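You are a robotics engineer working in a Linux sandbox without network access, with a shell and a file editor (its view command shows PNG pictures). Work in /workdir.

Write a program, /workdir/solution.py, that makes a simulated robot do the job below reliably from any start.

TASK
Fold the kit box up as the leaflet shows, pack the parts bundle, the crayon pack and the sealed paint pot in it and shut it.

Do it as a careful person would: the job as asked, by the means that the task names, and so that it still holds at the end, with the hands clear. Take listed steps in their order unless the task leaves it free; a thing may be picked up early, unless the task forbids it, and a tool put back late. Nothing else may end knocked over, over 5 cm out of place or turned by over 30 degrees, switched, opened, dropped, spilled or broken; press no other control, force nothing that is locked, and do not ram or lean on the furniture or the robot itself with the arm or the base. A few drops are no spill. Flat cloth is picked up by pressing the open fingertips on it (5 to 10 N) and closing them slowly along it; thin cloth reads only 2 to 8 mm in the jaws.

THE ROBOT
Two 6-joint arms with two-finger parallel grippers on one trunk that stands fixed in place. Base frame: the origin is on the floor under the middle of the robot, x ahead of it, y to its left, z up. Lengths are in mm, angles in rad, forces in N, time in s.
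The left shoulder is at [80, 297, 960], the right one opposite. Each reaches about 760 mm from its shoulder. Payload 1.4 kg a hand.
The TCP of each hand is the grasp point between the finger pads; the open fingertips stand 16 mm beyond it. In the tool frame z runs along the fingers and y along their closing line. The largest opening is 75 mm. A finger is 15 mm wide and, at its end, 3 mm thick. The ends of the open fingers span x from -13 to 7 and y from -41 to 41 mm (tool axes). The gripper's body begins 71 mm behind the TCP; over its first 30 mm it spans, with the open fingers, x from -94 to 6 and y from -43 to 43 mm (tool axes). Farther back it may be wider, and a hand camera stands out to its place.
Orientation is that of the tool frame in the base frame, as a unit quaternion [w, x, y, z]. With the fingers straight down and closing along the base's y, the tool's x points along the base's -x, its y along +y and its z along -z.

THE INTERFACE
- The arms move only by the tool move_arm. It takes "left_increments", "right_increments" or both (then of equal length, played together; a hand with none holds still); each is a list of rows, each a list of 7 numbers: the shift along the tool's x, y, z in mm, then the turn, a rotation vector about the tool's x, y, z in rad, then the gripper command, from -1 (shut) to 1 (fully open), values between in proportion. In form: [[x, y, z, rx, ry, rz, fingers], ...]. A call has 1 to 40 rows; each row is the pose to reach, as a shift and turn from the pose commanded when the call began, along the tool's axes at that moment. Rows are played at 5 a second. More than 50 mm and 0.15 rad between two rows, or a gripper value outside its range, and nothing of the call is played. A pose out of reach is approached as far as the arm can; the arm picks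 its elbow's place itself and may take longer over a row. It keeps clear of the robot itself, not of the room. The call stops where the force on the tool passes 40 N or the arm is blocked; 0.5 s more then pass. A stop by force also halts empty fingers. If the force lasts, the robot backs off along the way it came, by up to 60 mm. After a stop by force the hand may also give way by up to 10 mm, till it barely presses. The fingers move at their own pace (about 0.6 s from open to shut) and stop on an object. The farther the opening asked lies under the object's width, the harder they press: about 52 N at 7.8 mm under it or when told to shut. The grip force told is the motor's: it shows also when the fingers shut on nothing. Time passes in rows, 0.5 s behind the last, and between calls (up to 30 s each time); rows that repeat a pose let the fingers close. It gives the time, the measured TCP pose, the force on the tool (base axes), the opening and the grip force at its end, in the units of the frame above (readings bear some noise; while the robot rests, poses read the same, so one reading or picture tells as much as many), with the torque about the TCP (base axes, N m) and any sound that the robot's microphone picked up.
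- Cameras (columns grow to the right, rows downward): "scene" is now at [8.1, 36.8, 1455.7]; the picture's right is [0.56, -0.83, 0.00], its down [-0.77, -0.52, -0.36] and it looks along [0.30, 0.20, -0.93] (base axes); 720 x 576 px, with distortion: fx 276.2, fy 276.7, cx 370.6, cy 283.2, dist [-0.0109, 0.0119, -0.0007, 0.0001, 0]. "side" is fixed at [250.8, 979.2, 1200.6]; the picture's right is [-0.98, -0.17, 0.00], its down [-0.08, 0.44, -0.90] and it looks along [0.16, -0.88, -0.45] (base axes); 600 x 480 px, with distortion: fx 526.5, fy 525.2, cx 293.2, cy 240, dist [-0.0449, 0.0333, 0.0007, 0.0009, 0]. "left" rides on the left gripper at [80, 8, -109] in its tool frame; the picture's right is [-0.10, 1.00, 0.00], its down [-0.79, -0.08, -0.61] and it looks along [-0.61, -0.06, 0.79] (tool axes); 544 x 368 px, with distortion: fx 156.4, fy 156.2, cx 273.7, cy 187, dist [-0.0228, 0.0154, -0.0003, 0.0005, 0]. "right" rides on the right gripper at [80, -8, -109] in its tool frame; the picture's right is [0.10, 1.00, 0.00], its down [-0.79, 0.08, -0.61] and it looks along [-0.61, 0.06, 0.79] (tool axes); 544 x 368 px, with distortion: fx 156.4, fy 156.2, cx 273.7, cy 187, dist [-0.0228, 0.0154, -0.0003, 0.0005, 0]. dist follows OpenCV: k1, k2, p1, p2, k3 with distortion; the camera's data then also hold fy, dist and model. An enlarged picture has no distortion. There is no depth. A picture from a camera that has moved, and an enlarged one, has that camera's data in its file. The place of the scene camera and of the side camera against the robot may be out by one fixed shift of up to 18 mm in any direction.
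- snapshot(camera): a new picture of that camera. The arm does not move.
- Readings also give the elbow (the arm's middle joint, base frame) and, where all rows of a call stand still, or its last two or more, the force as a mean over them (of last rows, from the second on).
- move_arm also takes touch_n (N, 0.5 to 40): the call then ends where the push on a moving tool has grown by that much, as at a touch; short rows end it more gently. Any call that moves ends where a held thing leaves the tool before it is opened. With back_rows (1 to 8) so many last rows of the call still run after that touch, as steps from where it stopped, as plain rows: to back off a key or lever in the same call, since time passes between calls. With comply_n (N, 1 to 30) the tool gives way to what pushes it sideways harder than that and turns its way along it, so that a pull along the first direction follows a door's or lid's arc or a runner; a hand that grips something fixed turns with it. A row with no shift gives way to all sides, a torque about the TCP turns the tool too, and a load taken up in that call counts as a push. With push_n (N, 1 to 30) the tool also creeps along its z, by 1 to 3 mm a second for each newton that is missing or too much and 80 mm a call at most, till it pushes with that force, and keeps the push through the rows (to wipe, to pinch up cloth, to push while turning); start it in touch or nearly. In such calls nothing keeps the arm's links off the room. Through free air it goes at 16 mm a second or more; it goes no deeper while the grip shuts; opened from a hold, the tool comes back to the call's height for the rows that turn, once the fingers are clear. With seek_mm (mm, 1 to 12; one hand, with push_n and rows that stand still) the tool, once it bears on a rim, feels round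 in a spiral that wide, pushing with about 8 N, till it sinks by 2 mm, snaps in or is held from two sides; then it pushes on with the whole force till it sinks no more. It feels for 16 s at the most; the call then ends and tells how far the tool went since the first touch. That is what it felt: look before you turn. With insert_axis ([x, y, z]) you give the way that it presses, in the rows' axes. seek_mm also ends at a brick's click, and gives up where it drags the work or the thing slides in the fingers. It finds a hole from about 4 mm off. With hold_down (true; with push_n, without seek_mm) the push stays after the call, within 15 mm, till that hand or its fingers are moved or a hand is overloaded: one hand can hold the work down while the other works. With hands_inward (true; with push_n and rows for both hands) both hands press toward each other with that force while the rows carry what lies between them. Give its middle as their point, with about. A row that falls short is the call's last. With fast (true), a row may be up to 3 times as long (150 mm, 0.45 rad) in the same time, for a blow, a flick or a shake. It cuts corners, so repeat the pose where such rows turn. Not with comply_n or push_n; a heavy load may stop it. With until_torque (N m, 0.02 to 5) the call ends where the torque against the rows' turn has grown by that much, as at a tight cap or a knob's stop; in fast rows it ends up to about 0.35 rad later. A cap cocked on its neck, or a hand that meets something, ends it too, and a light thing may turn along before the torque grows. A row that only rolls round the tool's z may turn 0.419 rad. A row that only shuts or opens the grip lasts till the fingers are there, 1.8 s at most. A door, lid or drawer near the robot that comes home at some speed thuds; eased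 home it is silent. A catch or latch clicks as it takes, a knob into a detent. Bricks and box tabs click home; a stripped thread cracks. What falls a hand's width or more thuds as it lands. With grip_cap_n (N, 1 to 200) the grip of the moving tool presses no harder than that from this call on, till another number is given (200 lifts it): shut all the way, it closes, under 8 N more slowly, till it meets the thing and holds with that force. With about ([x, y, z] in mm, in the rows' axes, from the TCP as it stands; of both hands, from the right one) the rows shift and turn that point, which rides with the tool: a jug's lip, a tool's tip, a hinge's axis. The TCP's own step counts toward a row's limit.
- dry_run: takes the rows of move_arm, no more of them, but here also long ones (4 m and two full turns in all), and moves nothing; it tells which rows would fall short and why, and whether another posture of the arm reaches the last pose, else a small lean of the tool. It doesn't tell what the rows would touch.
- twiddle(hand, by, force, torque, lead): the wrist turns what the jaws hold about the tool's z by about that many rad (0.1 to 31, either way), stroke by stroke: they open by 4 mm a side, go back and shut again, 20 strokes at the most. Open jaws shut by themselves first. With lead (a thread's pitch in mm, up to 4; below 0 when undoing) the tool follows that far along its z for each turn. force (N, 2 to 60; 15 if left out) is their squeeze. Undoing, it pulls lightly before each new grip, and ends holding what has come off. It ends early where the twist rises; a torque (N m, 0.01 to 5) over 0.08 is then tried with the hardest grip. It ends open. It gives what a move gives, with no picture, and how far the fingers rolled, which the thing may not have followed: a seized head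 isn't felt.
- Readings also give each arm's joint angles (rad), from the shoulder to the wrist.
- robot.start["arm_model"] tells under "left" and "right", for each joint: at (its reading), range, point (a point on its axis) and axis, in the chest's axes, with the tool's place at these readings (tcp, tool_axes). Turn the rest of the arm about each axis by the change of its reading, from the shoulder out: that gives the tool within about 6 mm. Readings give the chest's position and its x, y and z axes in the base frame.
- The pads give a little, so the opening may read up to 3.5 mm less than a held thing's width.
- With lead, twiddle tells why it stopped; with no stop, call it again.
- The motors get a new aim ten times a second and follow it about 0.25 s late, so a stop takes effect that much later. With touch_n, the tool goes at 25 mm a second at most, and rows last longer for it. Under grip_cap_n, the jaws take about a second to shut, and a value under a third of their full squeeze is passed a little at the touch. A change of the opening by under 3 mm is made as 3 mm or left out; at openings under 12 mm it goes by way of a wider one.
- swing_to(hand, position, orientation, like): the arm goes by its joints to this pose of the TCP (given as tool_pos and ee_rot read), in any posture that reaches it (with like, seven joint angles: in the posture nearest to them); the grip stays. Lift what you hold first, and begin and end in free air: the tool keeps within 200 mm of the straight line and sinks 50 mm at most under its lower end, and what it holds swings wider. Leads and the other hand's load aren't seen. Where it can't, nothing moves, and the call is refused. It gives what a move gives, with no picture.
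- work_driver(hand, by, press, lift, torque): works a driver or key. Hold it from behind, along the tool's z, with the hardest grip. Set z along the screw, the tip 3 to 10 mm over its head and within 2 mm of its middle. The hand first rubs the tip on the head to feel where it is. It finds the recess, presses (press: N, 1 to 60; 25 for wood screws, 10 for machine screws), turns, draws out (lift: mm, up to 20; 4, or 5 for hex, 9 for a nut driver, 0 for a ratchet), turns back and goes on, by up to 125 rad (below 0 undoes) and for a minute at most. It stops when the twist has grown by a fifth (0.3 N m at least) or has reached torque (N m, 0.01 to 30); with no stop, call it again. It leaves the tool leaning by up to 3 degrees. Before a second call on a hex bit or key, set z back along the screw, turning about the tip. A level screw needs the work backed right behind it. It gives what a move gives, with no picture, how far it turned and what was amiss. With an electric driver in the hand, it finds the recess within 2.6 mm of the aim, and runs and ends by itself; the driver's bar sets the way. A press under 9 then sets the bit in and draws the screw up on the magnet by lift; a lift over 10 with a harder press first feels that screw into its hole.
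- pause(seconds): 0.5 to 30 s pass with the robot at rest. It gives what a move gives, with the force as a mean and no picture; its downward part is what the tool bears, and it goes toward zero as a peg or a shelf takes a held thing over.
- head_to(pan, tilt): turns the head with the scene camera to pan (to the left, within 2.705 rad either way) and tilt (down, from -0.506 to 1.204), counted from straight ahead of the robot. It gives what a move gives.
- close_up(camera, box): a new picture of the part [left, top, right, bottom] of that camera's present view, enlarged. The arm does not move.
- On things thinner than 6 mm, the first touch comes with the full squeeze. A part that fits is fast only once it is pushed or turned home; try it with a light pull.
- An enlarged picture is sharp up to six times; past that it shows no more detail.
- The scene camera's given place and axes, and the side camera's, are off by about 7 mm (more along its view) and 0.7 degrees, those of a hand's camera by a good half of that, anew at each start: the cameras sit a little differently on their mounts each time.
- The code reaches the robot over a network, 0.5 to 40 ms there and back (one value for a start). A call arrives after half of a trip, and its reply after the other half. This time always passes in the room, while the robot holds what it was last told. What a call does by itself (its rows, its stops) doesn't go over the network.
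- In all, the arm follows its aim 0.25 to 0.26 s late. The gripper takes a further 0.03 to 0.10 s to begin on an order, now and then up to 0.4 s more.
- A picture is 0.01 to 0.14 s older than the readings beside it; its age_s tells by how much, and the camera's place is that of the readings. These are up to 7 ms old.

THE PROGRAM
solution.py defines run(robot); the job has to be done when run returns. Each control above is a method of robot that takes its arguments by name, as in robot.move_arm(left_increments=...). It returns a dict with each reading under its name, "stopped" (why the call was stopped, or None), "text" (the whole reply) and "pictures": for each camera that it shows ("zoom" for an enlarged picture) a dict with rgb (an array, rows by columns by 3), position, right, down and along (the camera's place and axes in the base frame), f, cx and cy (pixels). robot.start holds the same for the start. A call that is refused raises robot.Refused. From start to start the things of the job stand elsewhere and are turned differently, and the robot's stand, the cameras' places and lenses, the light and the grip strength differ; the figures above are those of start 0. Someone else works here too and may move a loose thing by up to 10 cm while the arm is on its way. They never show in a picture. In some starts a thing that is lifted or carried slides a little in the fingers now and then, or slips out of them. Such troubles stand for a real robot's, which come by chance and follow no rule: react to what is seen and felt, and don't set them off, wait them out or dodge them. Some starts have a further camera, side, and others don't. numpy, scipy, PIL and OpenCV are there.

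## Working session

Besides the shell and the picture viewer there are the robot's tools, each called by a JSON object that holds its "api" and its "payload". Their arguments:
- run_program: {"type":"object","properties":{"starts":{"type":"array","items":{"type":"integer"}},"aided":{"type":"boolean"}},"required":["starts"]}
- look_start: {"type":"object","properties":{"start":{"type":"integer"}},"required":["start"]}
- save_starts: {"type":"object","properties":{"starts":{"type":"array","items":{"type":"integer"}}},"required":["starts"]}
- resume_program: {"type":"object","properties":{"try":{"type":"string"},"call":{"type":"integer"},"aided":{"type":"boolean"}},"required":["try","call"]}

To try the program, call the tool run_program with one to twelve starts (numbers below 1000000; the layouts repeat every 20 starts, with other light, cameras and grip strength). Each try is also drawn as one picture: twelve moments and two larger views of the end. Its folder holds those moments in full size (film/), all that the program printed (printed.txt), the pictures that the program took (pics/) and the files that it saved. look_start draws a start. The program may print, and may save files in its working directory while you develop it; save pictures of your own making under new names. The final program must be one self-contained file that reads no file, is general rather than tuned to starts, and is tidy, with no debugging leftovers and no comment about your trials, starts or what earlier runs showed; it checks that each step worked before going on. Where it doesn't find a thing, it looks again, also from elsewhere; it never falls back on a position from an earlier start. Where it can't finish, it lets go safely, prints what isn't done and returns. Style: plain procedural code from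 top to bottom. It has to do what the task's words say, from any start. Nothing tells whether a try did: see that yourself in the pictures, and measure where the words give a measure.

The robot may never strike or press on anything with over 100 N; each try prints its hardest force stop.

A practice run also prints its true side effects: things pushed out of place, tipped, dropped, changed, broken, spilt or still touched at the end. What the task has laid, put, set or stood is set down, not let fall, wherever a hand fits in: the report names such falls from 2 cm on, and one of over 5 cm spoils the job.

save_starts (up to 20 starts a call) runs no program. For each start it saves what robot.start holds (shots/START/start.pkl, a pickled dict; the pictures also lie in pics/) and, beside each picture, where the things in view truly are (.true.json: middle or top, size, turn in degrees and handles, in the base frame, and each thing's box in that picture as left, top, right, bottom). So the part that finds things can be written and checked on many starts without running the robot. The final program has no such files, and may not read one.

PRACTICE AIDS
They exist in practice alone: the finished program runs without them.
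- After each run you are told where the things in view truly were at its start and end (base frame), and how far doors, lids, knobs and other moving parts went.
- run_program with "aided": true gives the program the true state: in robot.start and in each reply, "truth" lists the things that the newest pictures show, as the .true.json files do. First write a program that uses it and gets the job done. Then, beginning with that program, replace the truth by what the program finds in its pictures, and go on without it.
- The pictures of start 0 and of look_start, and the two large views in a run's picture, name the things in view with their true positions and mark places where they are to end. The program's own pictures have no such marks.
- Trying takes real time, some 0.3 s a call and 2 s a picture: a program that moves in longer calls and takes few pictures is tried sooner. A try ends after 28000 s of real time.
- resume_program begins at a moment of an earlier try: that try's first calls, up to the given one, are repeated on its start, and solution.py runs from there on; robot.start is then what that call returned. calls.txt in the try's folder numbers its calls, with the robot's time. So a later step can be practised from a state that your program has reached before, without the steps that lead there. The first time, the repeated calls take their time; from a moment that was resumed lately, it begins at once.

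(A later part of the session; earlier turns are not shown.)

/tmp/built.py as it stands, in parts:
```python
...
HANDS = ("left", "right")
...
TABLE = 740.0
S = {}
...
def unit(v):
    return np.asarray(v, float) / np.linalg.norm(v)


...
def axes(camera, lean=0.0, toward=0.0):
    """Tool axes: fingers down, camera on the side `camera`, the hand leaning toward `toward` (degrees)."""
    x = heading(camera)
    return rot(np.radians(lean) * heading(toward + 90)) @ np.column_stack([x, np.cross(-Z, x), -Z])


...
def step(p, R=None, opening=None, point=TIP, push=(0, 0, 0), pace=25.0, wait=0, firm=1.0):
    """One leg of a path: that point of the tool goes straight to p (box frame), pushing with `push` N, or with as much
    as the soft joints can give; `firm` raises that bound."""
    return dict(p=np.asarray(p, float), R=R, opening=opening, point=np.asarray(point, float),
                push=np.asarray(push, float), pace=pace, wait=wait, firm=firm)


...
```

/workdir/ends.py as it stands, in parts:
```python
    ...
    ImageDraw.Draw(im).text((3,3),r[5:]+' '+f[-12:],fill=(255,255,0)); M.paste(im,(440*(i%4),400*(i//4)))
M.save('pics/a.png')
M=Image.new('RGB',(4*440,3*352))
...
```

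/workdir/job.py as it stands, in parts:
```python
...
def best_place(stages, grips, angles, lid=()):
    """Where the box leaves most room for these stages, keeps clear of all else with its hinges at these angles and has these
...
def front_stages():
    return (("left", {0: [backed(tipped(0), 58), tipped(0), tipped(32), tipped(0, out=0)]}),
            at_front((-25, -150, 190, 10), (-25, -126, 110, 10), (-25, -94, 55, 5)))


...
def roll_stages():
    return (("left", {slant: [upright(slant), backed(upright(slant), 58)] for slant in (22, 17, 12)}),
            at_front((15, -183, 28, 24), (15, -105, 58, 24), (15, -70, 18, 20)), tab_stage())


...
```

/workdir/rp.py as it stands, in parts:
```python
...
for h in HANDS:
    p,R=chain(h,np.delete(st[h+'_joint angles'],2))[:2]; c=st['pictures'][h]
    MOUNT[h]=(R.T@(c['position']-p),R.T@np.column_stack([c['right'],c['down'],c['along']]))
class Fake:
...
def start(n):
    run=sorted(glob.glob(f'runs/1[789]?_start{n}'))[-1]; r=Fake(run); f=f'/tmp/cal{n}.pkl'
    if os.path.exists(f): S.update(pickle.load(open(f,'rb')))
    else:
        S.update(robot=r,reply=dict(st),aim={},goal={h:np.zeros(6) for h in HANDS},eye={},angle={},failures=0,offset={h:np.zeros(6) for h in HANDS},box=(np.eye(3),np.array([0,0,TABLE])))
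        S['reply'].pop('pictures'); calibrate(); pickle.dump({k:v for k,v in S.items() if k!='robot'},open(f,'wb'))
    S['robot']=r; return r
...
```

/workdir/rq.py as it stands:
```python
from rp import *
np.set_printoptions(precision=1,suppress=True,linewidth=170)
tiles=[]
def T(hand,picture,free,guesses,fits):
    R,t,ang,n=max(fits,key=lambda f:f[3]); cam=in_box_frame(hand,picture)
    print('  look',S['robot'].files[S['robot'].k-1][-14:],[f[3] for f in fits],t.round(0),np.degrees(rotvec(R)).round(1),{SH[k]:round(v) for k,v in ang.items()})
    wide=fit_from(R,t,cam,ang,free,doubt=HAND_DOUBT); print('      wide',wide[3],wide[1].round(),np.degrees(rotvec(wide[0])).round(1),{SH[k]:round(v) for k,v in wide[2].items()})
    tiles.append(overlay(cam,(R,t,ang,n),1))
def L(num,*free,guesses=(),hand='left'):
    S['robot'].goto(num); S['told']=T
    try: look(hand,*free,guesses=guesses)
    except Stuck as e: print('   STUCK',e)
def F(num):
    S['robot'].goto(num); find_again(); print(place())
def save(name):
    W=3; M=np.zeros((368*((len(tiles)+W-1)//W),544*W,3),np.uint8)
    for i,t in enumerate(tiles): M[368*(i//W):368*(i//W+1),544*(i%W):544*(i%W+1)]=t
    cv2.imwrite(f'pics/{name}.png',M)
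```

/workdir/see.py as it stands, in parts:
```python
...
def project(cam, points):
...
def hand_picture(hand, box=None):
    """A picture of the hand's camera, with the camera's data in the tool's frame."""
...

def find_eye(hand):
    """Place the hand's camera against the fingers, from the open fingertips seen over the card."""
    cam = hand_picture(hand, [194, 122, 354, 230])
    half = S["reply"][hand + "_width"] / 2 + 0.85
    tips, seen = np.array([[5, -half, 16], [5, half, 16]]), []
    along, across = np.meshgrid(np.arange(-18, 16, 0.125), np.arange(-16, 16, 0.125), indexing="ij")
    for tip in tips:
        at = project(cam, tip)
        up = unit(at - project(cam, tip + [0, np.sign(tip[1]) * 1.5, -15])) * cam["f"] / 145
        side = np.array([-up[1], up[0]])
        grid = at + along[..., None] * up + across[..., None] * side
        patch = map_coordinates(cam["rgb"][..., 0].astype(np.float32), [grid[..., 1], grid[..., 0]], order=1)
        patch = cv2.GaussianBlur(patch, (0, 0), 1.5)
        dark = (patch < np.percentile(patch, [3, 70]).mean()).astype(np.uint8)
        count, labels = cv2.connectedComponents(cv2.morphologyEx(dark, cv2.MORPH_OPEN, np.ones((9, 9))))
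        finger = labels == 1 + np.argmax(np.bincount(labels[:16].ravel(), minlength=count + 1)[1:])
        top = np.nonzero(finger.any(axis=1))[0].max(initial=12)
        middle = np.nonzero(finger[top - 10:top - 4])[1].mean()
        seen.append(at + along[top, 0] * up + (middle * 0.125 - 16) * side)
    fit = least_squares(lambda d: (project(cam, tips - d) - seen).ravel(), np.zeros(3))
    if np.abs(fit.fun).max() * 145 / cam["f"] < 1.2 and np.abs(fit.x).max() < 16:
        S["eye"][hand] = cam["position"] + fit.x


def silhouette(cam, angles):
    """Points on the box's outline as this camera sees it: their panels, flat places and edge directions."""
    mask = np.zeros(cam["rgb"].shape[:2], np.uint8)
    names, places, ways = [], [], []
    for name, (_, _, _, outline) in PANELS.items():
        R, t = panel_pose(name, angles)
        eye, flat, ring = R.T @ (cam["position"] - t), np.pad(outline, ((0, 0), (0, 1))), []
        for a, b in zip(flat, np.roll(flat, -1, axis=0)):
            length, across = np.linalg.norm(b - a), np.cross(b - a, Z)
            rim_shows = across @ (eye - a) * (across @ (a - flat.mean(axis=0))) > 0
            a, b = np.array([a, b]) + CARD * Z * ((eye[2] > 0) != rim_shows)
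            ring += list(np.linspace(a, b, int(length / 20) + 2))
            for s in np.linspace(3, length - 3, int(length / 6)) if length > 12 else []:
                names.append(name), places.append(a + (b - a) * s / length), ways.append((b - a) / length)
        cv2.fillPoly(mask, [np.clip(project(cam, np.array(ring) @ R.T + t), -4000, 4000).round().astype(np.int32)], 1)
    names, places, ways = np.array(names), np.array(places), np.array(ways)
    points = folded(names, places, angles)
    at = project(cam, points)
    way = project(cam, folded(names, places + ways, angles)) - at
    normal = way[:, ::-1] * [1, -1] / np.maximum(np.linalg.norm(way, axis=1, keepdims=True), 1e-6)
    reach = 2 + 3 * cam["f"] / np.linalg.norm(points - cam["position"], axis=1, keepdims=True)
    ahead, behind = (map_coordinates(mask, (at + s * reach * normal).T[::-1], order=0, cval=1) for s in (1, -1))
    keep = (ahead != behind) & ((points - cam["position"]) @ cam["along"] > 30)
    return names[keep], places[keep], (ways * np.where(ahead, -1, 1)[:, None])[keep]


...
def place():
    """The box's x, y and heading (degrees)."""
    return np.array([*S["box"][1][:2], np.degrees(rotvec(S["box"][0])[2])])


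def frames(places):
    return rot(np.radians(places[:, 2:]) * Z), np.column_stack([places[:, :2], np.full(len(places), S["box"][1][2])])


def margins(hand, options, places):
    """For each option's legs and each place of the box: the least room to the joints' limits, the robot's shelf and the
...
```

```bash
cd /workdir; cat > r249.py <<'E'
from rp import *
np.set_printoptions(precision=2,suppress=True,linewidth=170)
import inspect
src=inspect.getsource(see.find_eye).replace('    if np.abs(fit.fun)','    print("   res",np.abs(fit.fun).max()*145/cam["f"],fit.fun*145/cam["f"],fit.x); S["dbg"]=(cam,seen)\n    if np.abs(fit.fun)')
exec(src,see.__dict__)
r=Fake('runs/181_start249')
S.update(robot=r,reply=dict(st),aim={},goal={h:np.zeros(6) for h in HANDS},eye={},angle={},failures=0,offset={h:np.zeros(6) for h in HANDS},box=(np.eye(3),np.array([0,0,TABLE])))
S['reply'].pop('pictures'); ims=[]
for k,f in enumerate(r.files):
    if 'zoom' in f:
        r.k=k; S['eye']={}; h='left' if 'left' in r.files[k+1] else 'right'; print(f[-12:],h); see.find_eye(h)
        cam,seen=S['dbg']; im=cam['rgb'].copy()
        for p in seen: cv2.circle(im,tuple(int(k) for k in p),3,(255,0,0),1)
        ims.append(im)
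Image.fromarray(np.vstack([np.hstack(ims[:2]),np.hstack(ims[2:4])])).save('pics/a.png')
E
python3 r249.py; sed -n 10,30p runs/181_start249/calls.txt | cut -c1-200
```

```text
015_zoom.png right
   res 2.921464765285049 [ 0.24 -2.85 -0.24  2.92] [ 23.74  -6.81 -26.94]
022_zoom.png right
   res 0.26062055091181097 [ 0.02 -0.25 -0.02  0.26] [1.32 3.03 1.67]
029_zoom.png right
   res 8.132487041212032 [-0.69  7.86  0.72 -8.13] [-9.68  6.31  5.53]
039_zoom.png left
   res 0.19093547760460955 [-0.02 -0.19  0.02  0.18] [ 1.24  0.49 -2.77]
066_zoom.png right
   res 2.0606110668099356 [ 0.17 -2.01 -0.17  2.06] [ 15.35  -2.76 -15.8 ]
073_zoom.png right
   res 0.08139159159847781 [-0.01  0.08  0.01 -0.08] [2.6  3.36 0.32]
080_zoom.png right
   res 8.59695107843189 [-0.74  8.32  0.76 -8.6 ] [-9.63  6.16  4.38]
114_zoom.png right
   res 2.2986887909099925 [ 0.19 -2.24 -0.19  2.3 ] [ 17.03  -3.6  -17.97]
120_zoom.png right
   res 0.03325112407345132 [-0.    0.03  0.   -0.03] [2.42 3.3  0.52]
127_zoom.png right
   res 7.733937465988915 [-0.66  7.48  0.68 -7.73] [-9.72  6.51  6.14]
159_zoom.png right
   res 3.035407903579507 [ 0.25 -2.96 -0.25  3.04] [ 23.63  -6.71 -26.52]
166_zoom.png right
   res 0.0947330160188047 [-0.01  0.09  0.01 -0.09] [2.54 3.39 0.16]
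172_zoom.png right
   res 8.203948566737278 [-0.7   7.93  0.73 -8.2 ] [-9.7   6.35  5.24]
10 22.6 s move_arm
11 23.7 s move_arm
12 23.8 s close_up
13 23.8 s snapshot
14 26.6 s move_arm
15 27.4 s swing_to
16 29.7 s move_arm
17 30.8 s move_arm
18 30.9 s close_up
19 30.9 s snapshot
20 33.4 s move_arm
21 34.2 s swing_to
22 37.7 s move_arm
23 38.9 s move_arm
24 38.9 s close_up
25 39.0 s snapshot
26 41.5 s move_arm
27 42.2 s swing_to
28 49.0 s move_arm
29 49.7 s swing_to
30 56.1 s move_arm
```

View /workdir/pics/a.png

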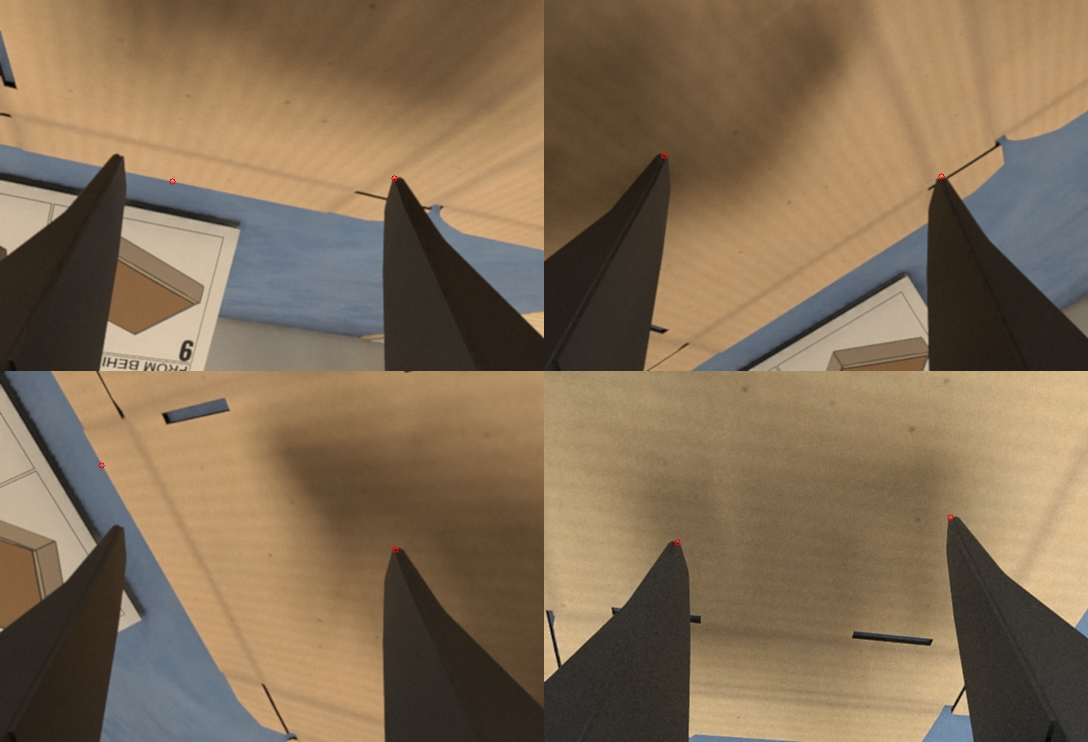

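```bash
cd /workdir; ls runs/181_start240/pics | tr '\n' ' '; echo; sed -n '225,400p' runs/181_start240/calls.txt | cut -c1-130; cat mont.py
```

```text
000_left.json 000_left.png 000_right.json 000_right.png 000_scene.json 000_scene.png 000_side.json 000_side.png 009_scene.json 009_scene.png 014_zoom.json 014_zoom.png 015_right.json 015_right.png 016_right.json 016_right.png 019_right.json 019_right.png 028_zoom.json 028_zoom.png 029_left.json 029_left.png 031_left.json 031_left.png 034_left.json 034_left.png 036_left.json 036_left.png 043_scene.json 043_scene.png 048_left.json 048_left.png 065_scene.json 065_scene.png 070_left.json 070_left.png 094_left.json 094_left.png 101_left.json 101_left.png 105_left.json 105_left.png 114_left.json 114_left.png 137_left.json 137_left.png 144_left.json 144_left.png 148_left.json 148_left.png 156_left.json 156_left.png 161_left.json 161_left.png 169_left.json 169_left.png 180_left.json 180_left.png 184_left.json 184_left.png 204_left.json 204_left.png 241_scene.json 241_scene.png 245_left.json 245_left.png 256_left.json 256_left.png 275_scene.json 275_scene.png 282_left.json 282_left.png 297_scene.json 297_scene.png 304_left.json 304_left.png 319_scene.json 319_scene.png 326_left.json 326_left.png 341_scene.json 341_scene.png 348_left.json 348_left.png 
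225 454.3 s move_arm
226 457.4 s move_arm
227 458.1 s swing_to
228 459.1 s move_arm
229 460.2 s move_arm
230 460.9 s swing_to
231 461.9 s move_arm
232 462.8 s move_arm
233 463.8 s move_arm
234 464.5 s swing_to
235 471.1 s move_arm
236 471.8 s swing_to
237 478.1 s move_arm
238 479.1 s head_to
239 479.1 s snapshot
240 480.6 s swing_to
241 486.2 s move_arm
242 487.5 s move_arm
243 488.2 s swing_to
244 495.6 s move_arm
245 496.5 s move_arm
246 496.5 s snapshot
247 497.6 s move_arm
248 498.3 s swing_to
249 499.0 s swing_to
250 499.9 s move_arm
251 501.0 s move_arm
252 501.8 s swing_to
253 503.2 s move_arm
254 504.3 s move_arm
255 505.0 s swing_to
256 512.4 s move_arm
257 513.1 s swing_to
258 518.6 s move_arm
259 519.6 s head_to
260 519.6 s snapshot
261 521.0 s swing_to
262 526.5 s move_arm
263 527.8 s move_arm
264 528.5 s swing_to
265 536.1 s move_arm
266 537.0 s move_arm
267 537.0 s snapshot
268 538.1 s move_arm
269 538.8 s swing_to
270 539.5 s swing_to
271 540.4 s move_arm
272 541.5 s move_arm
273 542.3 s swing_to
274 543.2 s move_arm
275 544.2 s move_arm
276 544.9 s swing_to
277 552.0 s move_arm
278 552.8 s swing_to
279 558.3 s move_arm
280 559.3 s head_to
281 559.3 s snapshot
282 560.7 s swing_to
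283 566.2 s move_arm
284 567.6 s move_arm
285 568.3 s swing_to
286 575.8 s move_arm
287 576.7 s move_arm
288 576.7 s snapshot
289 577.8 s move_arm
290 578.5 s swing_to
291 579.2 s swing_to
292 580.2 s move_arm
293 581.3 s move_arm
294 582.0 s swing_to
295 582.9 s move_arm
296 583.8 s move_arm
297 584.6 s swing_to
298 591.7 s move_arm
299 592.4 s swing_to
300 597.9 s move_arm
301 599.0 s head_to
302 599.0 s snapshot
303 600.4 s swing_to
304 605.9 s move_arm
305 607.2 s move_arm
306 607.9 s swing_to
307 615.4 s move_arm
308 616.4 s move_arm
309 616.4 s snapshot
310 617.5 s move_arm
311 618.2 s swing_to
312 618.9 s swing_to
313 619.8 s move_arm
314 620.9 s move_arm
315 621.6 s swing_to
316 622.6 s move_arm
317 623.5 s move_arm
318 624.2 s swing_to
319 631.3 s move_arm
320 632.1 s swing_to
321 637.6 s move_arm
import sys,cv2,numpy as np
def mont(files,cols,w,out='/workdir/pics/m.png'):
    ims=[cv2.imread(f) if isinstance(f,str) else f for f in files]
    ims=[cv2.resize(i,(w,int(i.shape[0]*w/i.shape[1])),interpolation=cv2.INTER_AREA) for i in ims]
    h=max(i.shape[0] for i in ims)
    ims=[np.pad(i,((0,h-i.shape[0]),(0,0),(0,0))) for i in ims]
    for f,i in zip(files,ims):
        if isinstance(f,str): cv2.putText(i,f.split('/')[-1][:-4],(4,14),0,0.5,(0,255,255),1)
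    while len(ims)%cols: ims.append(ims[0]*0)
    cv2.imwrite(out,np.vstack([np.hstack(ims[i:i+cols]) for i in range(0,len(ims),cols)]))
if __name__=='__main__': mont(sys.argv[3:],int(sys.argv[1]),int(sys.argv[2]))
```

```bash
cd /workdir; cp see.py see_old.py; python3 - <<'E'
s=open('see.py').read()
a=s.index('def find_eye(hand):'); b=s.index('def silhouette(')
new='''def fingertip(cam, tip, share):
    """The end of the finger near that point of the tool, taking as finger what is darker than this share of the way to its ground."""
    along, across = np.meshgrid(np.arange(-18, 16, 0.125), np.arange(-16, 16, 0.125), indexing="ij")
    at = project(cam, tip)
    up = unit(at - project(cam, tip + [0, np.sign(tip[1]) * 1.5, -15])) * cam["f"] / 145
    side = np.array([-up[1], up[0]])
    grid = at + along[..., None] * up + across[..., None] * side
    patch = map_coordinates(cam["rgb"].max(axis=2).astype(np.float32), [grid[..., 1], grid[..., 0]], order=1)
    patch = cv2.GaussianBlur(patch, (0, 0), 1.5)
    dark = (patch < np.percentile(patch, [3, 70]) @ [1 - share, share]).astype(np.uint8)
    count, labels = cv2.connectedComponents(cv2.morphologyEx(dark, cv2.MORPH_OPEN, np.ones((9, 9))))
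    finger = labels == 1 + np.argmax(np.bincount(labels[:16].ravel(), minlength=count + 1)[1:])
    top = np.nonzero(finger.any(axis=1))[0].max(initial=12)
    end = np.nonzero(finger[top - 10:top - 4])[1]
    return at + along[top, 0] * up + (end.sum() / max(len(end), 1) * 0.125 - 16) * side


def find_eye(hand):
    """Place the hand's camera against the fingers, from the open fingertips seen over the card."""
    cam = hand_picture(hand, [194, 122, 354, 230])
    half = S["reply"][hand + "_width"] / 2 + 0.85
    tips = np.array([[5, -half, 16], [5, half, 16]])
    for share in (0.5, 0.35, 0.22):
        seen = [fingertip(cam, tip, share) for tip in tips]
        fit = least_squares(lambda d: (project(cam, tips - d) - seen).ravel(), np.zeros(3))
        if np.abs(fit.fun).max() * 145 / cam["f"] < 1.2 and np.abs(fit.x).max() < 16:
            S["eye"][hand] = cam["position"] + fit.x
            return


'''
open('see.py','w').write(s[:a]+new+s[b:])
E
cat > reye.py <<'E'
from rp import *
import see_old
np.set_printoptions(precision=1,suppress=True,linewidth=170)
rng=np.random.default_rng(0)
S.update(reply=dict(st),aim={},goal={h:np.zeros(6) for h in HANDS},eye={},angle={},failures=0,offset={h:np.zeros(6) for h in HANDS},box=(np.eye(3),np.array([0,0,TABLE])))
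S['reply'].pop('pictures'); hp=see.hand_picture
tot=np.zeros(3)
for run in sorted(glob.glob('runs/179_*')+glob.glob('runs/18[01]_*')):
    r=S['robot']=Fake(run)
    for k,f in enumerate(r.files[:14]):
        if 'zoom' in f and ('left' in r.files[k+1] or 'right' in r.files[k+1]):
            h='left' if 'left' in r.files[k+1] else 'right'; r.k=k; S['eye']={}; cam=hp(h,[1]); res=[[],[]]
            for d in [np.zeros(3),*rng.normal(0,3,(5,3))]:
                for i,m in enumerate((see_old,see)):
                    m.hand_picture=lambda *a: dict(cam,position=cam['position']+d); S['eye']={}; m.find_eye(h); res[i].append(S['eye'].get(h,np.full(3,np.nan)))
            res=np.array(res); ok=np.isfinite(res[...,0]).sum(axis=1); sp=np.nanmax(np.abs(res-np.nanmedian(res[1],axis=0)),axis=(1,2)) if ok[1] else 0
            tot+=[6,*ok]
            if ok.min()<6 or np.nanmax(sp)>1: print(run[5:],f[-12:],h,ok,sp,np.nanmedian(res[1],axis=0))
print(tot)
E
python3 -W ignore reye.py
```

```text
179_start203 015_zoom.png right [5 6] [0.3 0.3] [  84.5   -2.6 -117.2]
180_start222 014_zoom.png right [3 6] [0.3 0.4] [  83.8   -8.1 -111.4]
180_start229 015_zoom.png right [2 6] [7.  0.1] [  82.2   -3.5 -111.2]
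180_start233 014_zoom.png right [1 6] [6.7 0.1] [  77.3   -8.  -100.5]
181_start224 014_zoom.png right [6 6] [3.5 3.8] [  75.8   -4.3 -101.2]
181_start249 015_zoom.png right [1 6] [5.6 0.1] [  82.7   -4.3 -109.6]
181_start249 022_zoom.png right [2 6] [1.6 0.5] [  83.    -4.1 -110.2]
181_start249 029_zoom.png right [0 0] 0 [nan nan nan]
181_start253 015_zoom.png right [5 6] [1.6 0.2] [  83.4   -6.8 -114.4]
[450. 421. 444.]
```

```bash
cd /workdir/runs/181_start240; python3 /workdir/mont.py 3 620 pics/{184_left,204_left,241_scene,245_left,256_left,275_scene,282_left,304_left,341_scene}.png; grep -n "snapshot\|head_to" calls.txt | sed -n 20,50p | tr '\n' ';'; sed -n '165,240p' calls.txt | awk '{printf "%s:%s:%s ",$1,$2,$4}'; ls film
```

```text
114:114 227.1 s snapshot;119:119 243.1 s snapshot;123:123 247.5 s snapshot;130:130 267.6 s snapshot;134:134 272.4 s snapshot;142:142 283.8 s snapshot;151:151 306.0 s snapshot;155:155 310.5 s snapshot;173:173 342.1 s snapshot;206:206 414.1 s head_to;207:207 414.1 s snapshot;211:211 422.7 s snapshot;221:221 441.3 s snapshot;238:238 479.1 s head_to;239:239 479.1 s snapshot;246:246 496.5 s snapshot;259:259 519.6 s head_to;260:260 519.6 s snapshot;267:267 537.0 s snapshot;280:280 559.3 s head_to;281:281 559.3 s snapshot;288:288 576.7 s snapshot;301:301 599.0 s head_to;302:302 599.0 s snapshot;309:309 616.4 s snapshot;165:329.2:move_arm 166:329.9:move_arm 167:331.0:move_arm 168:336.4:move_arm 169:338.1:move_arm 170:338.8:swing_to 171:341.1:move_arm 172:342.1:move_arm 173:342.1:snapshot 174:345.4:move_arm 175:346.6:move_arm 176:350.7:move_arm 177:352.0:move_arm 178:353.1:move_arm 179:354.3:move_arm 180:356.0:move_arm 181:357.1:move_arm 182:358.4:move_arm 183:359.5:move_arm 184:362.9:move_arm 185:364.6:move_arm 186:365.7:move_arm 187:366.4:swing_to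 188:367.2:move_arm 189:367.9:swing_to 190:374.7:move_arm 191:381.4:move_arm 192:384.6:move_arm 193:387.9:move_arm 194:392.5:move_arm 195:395.9:move_arm 196:398.9:move_arm 197:399.6:swing_to 198:400.7:move_arm 199:401.4:swing_to 200:402.2:swing_to 201:403.1:move_arm 202:404.0:move_arm 203:405.1:move_arm 204:405.8:swing_to 205:413.1:move_arm 206:414.1:head_to 207:414.1:snapshot 208:415.5:swing_to 209:421.8:move_arm 210:422.7:move_arm 211:422.7:snapshot 212:426.1:move_arm 213:427.6:move_arm 214:429.4:move_arm 215:430.1:swing_to 216:435.6:move_arm 217:436.9:move_arm 218:437.7:swing_to 219:440.4:move_arm 220:441.3:move_arm 221:441.3:snapshot 222:444.7:move_arm 223:445.9:move_arm 224:452.2:move_arm 225:454.3:move_arm 226:457.4:move_arm 227:458.1:swing_to 228:459.1:move_arm 229:460.2:move_arm 230:460.9:swing_to 231:461.9:move_arm 232:462.8:move_arm 233:463.8:move_arm 234:464.5:swing_to 235:471.1:move_arm 236:471.8:swing_to 237:478.1:move_arm 238:479.1:head_to 239:479.1:snapshot 240:480.6:swing_to 00_0s.png
01_26s.png
02_67s.png
03_109s.png
04_137s.png
05_173s.png
06_243s.png
07_305s.png
08_381s.png
09_460s.png
10_592s.png
11_638s.png
```

View /workdir/pics/m.png

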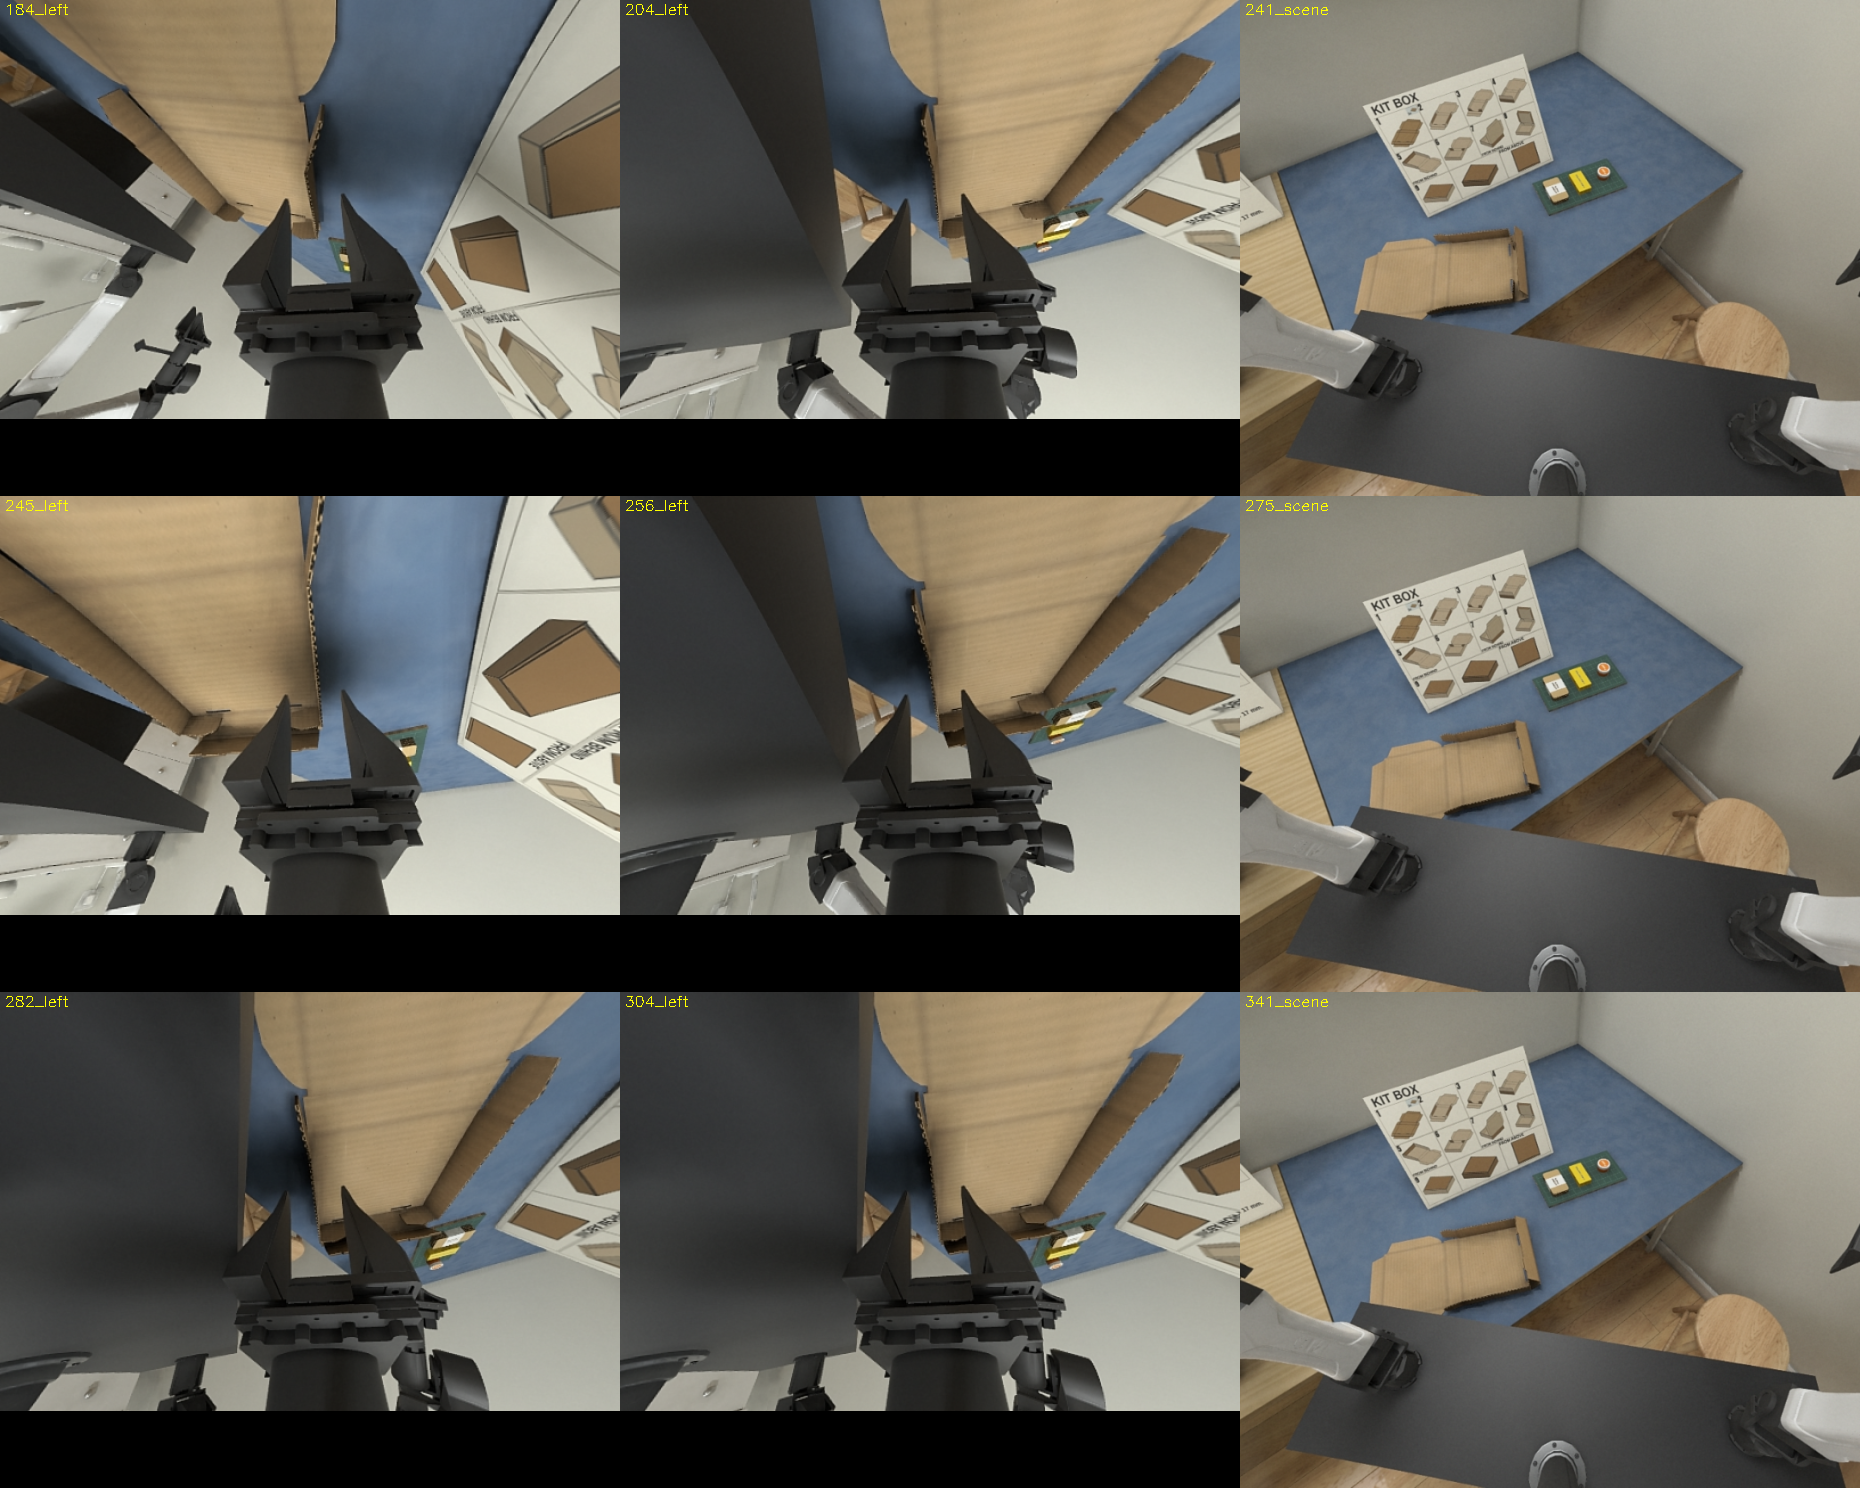

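```bash
cd /workdir; rm -f /tmp/cal240.pkl; cat > r240.py <<'E'
from rq import *
r=start(240)
S['box']=tuple(k[0] for k in frames(np.array([[350,220,25.]])))
S['angle']={'left side':85,'right side':87,'left front ear':84,'right front ear':84,'front wall':48,'wall top':57,'inner wall':25}
for n in (241,275,297):
    F(n)
    print([margins(*s,place()[None])[:,0].round(2).tolist() for s in (*front_stages(),*roll_stages())])
    grips=("left", {(u, lean): [step([u, 0, z], axes(90, lean, 90)) for z in (20, 60)] for u in (-94,94) for lean in (0,15,30)})
    print(best_place((*front_stages(),*roll_stages()),grips,S['angle']) is not None)
    print(best_place(roll_stages(),grips,S['angle']) is not None)
E
python3 r240.py 2>&1 | tail -22; cat dev.py | head -70
```

```text
  cal l 104 [ 1.5 -0.1 -1.8] [0.8 0.7 1.5 0.5 1.1 0.3 1. ] [  84.1    6.  -109.3]
  again [ 5.  29.2  0.7] 37 -9.01389019260123
[342.2 248.6  16. ]
[[0.03], [-0.03, 0.18, 0.38, 0.29, 0.21, 0.15], [0.15, 0.18, 0.2], [-0.02, 0.2, 0.41, 0.61, 0.58, 0.51], [-1.18, -0.99, -0.79, -0.59, -0.39, -0.18]]
  place [342. 249.  16.] -0.18 -> [360. 200.  20.] [26. 78. 69. 61.]
True
  place [342. 249.  16.] -0.18 -> [360. 200.  20.] [29. 78. 69. 61.]
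True
  again [ -1.4 -21.4  -1.1] 79 6.207938786819573
[346.8 227.6  22.2]
[[0.18], [-0.06, 0.17, 0.4, 0.48, 0.41, 0.35], [0.05, 0.08, 0.11], [-0.05, 0.19, 0.43, 0.65, 0.75, 0.68], [-1.01, -0.8, -0.57, -0.35, -0.11, 0.12]]
  place [347. 228.  22.] 0.11 -> [360. 200.  20.] [26. 89. 69. 61.]
False
  place [347. 228.  22.] 0.11 -> [360. 200.  20.] [29. 89. 69. 61.]
False
  again [-0.   0.  -1.1] 79 -0.01668968252271541
[346.8 227.6  22.2]
[[0.18], [-0.06, 0.17, 0.4, 0.48, 0.41, 0.35], [0.05, 0.08, 0.11], [-0.05, 0.19, 0.43, 0.65, 0.75, 0.68], [-1.01, -0.8, -0.57, -0.35, -0.11, 0.12]]
  place [347. 228.  22.] 0.11 -> [360. 200.  20.] [26. 89. 69. 61.]
False
  place [347. 228.  22.] 0.11 -> [360. 200.  20.] [29. 89. 69. 61.]
False
import pickle,sys,glob,time
from see import *
np.set_printoptions(precision=1,suppress=True,linewidth=170)
def truth(r=None): return {t['name'].replace('kit box ',''):t for t in (r or S['reply']).get('truth',[])}
SH={'left side':'LS','right side':'RS','left front ear':'LFE','right front ear':'RFE','front wall':'FW','wall top':'WT','inner wall':'IW','left back ear':'LBE','right back ear':'RBE','back wall':'BW','lid':'LID','left lid wing':'LW','right lid wing':'RW','lid flap':'FL','flap':'FL','left wing':'LW','right wing':'RW'}
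def angles():
    t=truth(); b=t.get('kit box')
    la=S.setdefault('la',{}); ch=[k for k in SH if k in t and abs(t[k]['now']-la.get(k,0))>1.5]
    la.update({k:t[k]['now'] for k in ch})
    s=' '.join(f"{SH[k]}={t[k]['now']:.0f}" for k in ch)
    if b:
        k=(b['centre'],b['yaw'],b['tilt'])
        if k!=S.get('lastb'): s+=" box %d,%d,%d %d t%s"%(*k[0],k[1],k[2])
        S['lastb']=k
    return s
class Count:
    def __init__(s,robot,n=0): s.robot=robot; s.n=n; s.start=robot.start; s.Refused=robot.Refused
    def __getattr__(s,k):
        f=getattr(s.robot,k)
        def g(**kw):
            s.n+=1; r=f(**kw)
            if 'truth' in r: S.setdefault('tr',{}).update(truth(r))
            return r
        return g
def keep(name='state'):
    S['n']=S['robot'].n; print('KEEP',name,'call',S['n'],'t',S['reply']['clock'],summary())
    pickle.dump({k:v for k,v in S.items() if k not in('robot','told')},open(f"k{S['n']}.pkl",'wb'))
def summary():
    t=S.get('tr',{}); b=t.get('kit box')
    return ' '.join(f"{SH[k]}={t[k]['now']:.0f}" for k in SH if k in t and abs(t[k]['now'])>3)+(' box %d,%d %d'%(*b['centre'][:2],b['yaw']) if b else '')
def restore(robot,f):
    a,b=f.split('/'); b='k'+b if b.isdigit() else b; S.update(pickle.load(open(glob.glob(f'/workdir/runs/{a}*/{b}.pkl')[0],'rb'))); S['robot']=Count(robot,S['n']); S['told']=told_
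def say(h,tag='',point=TIP):
    r=S['reply']; R=to_box(*chain(h,true_joints(h))[:2])[1]
    print(tag,h[0],where(h,point),'lean',np.degrees(np.arcsin(-R[:2,2])).round(0),'F',(S['box'][0].T@r[h+'_wrist_force']).round(0),'w%.1f'%r[h+'_width'],angles())
def pic(p=(0,0,20),half=110,cam='side'):
    if not S.get('pics') or cam not in S['cams']: return
    c=S['cams'][cam]; u,v=project(c,to_base(np.array(p,float),np.eye(3))[0]); H,W=c['rgb'].shape[:2]
    hv=half*H/W; u=np.clip(u,half,W-half); v=np.clip(v,hv,H-hv)
    return S['robot'].close_up(camera=cam,box=[int(u-half),int(v-hv),int(u+half),int(v+hv)])['pictures']['zoom']
def begin(robot):
    wake(Count(robot)); S['cams']=robot.start['pictures']; S['told']=told_
def overlay(cam,fit,k=2):
    R,t,ang,_=fit; view=carried(cam,R.T,-R.T@t)
    im=cv2.resize(cam['rgb'][...,::-1].copy(),None,fx=k,fy=k)
    n,p,w=silhouette(view,ang)
    for q in project(view,folded(n,p,ang)): cv2.circle(im,tuple(((q+.5)*k*16-8).astype(int).tolist()),16,(0,255,0),-1,cv2.LINE_AA,4)
    return im
def told_(cam,free,guesses,fits):
    true={k.replace('lid wing','wing').replace('lid flap','flap'):v['now'] for k,v in S.get('tr',{}).items() if 'now' in v}
    R,t,ang,n=max(fits,key=lambda f:f[3])
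    print(f"  look{S['robot'].n}",[f[3] for f in fits],t[:2].round(0),'%.1f'%np.degrees(rotvec(R)[2]),' '.join(f'{SH[k]}={ang[k]:.0f}/{true.get(k,np.nan):.0f}' for k in free))
def told_good(name,x,match,cam):
    tr=S.get('tr',{}); t=tr.get(name.replace('paint','sealed paint')); b=tr.get('kit box'); s=''
    if t and b:
        p=rot(-np.radians(b['yaw'])*Z)@(np.array(t['centre'])-[*b['centre'][:2],740]); s='true %s %d'%(p.round(),(t['yaw']-b['yaw'])%180)
    pickle.dump(dict(cam=cam,name=name,x=x,s=s),open(f"good{S['robot'].n:03d}{name[:2]+name[3]}.pkl",'wb'))
    print(f"  good{S['robot'].n}",name,x.round(),'%.2f'%match,s)
def tell(t):
    T=truth(); a=[T[k]['now'] for k in ('front wall','wall top','inner wall') if k in T]; r=S['reply']; s=''
    if len(a)==3:
        c=np.radians(np.cumsum(a)); L=np.array([37.2,6.7,37.4]); s='v%.1f drop%.2f'%(-81.5-L@np.cos(c),2.23-(L@np.sin(c)-1.35*abs(np.cos(c[2]))))
    print('tab',t,'g%.0f w%.1f'%(r['right_grip_force'],r['right_width']),where('right',(6,0,16)),'Fz%.0f'%r['right_wrist_force'][2],a,s)
```

```bash
cd /workdir/runs/181_start253; ls pics/*.png | tail -24 | tr '\n' ' '; python3 /workdir/mont.py 4 470 $(ls pics/*.png | tail -20); grep -n "snapshot" calls.txt | tail -20 | tr '\n' ';'; ls film
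```

```text
pics/528_left.png pics/573_left.png pics/575_left.png pics/585_scene.png pics/589_left.png pics/595_right.png pics/597_right.png pics/607_left.png pics/611_left.png pics/623_left.png pics/627_left.png pics/641_right.png pics/643_right.png pics/682_left.png pics/690_scene.png pics/694_left.png pics/700_right.png pics/702_right.png pics/712_left.png pics/714_left.png pics/719_left.png pics/733_scene.png pics/737_left.png pics/747_left.png 537:537 1070.3 s snapshot;543:543 1087.3 s snapshot;545:545 1090.2 s snapshot;555:555 1110.5 s snapshot;559:559 1118.0 s snapshot;570:570 1144.4 s snapshot;574:574 1153.2 s snapshot;587:587 1184.7 s snapshot;589:589 1187.7 s snapshot;627:627 1253.5 s snapshot;635:635 1268.1 s snapshot;639:639 1276.8 s snapshot;645:645 1294.7 s snapshot;647:647 1298.0 s snapshot;657:657 1316.5 s snapshot;659:659 1320.5 s snapshot;664:664 1329.8 s snapshot;677:677 1352.2 s snapshot;681:681 1361.3 s snapshot;691:691 1381.5 s snapshot;00_0s.png
01_51s.png
02_100s.png
03_185s.png
04_270s.png
05_429s.png
06_595s.png
07_740s.png
08_874s.png
09_1063s.png
10_1248s.png
11_1396s.png
```

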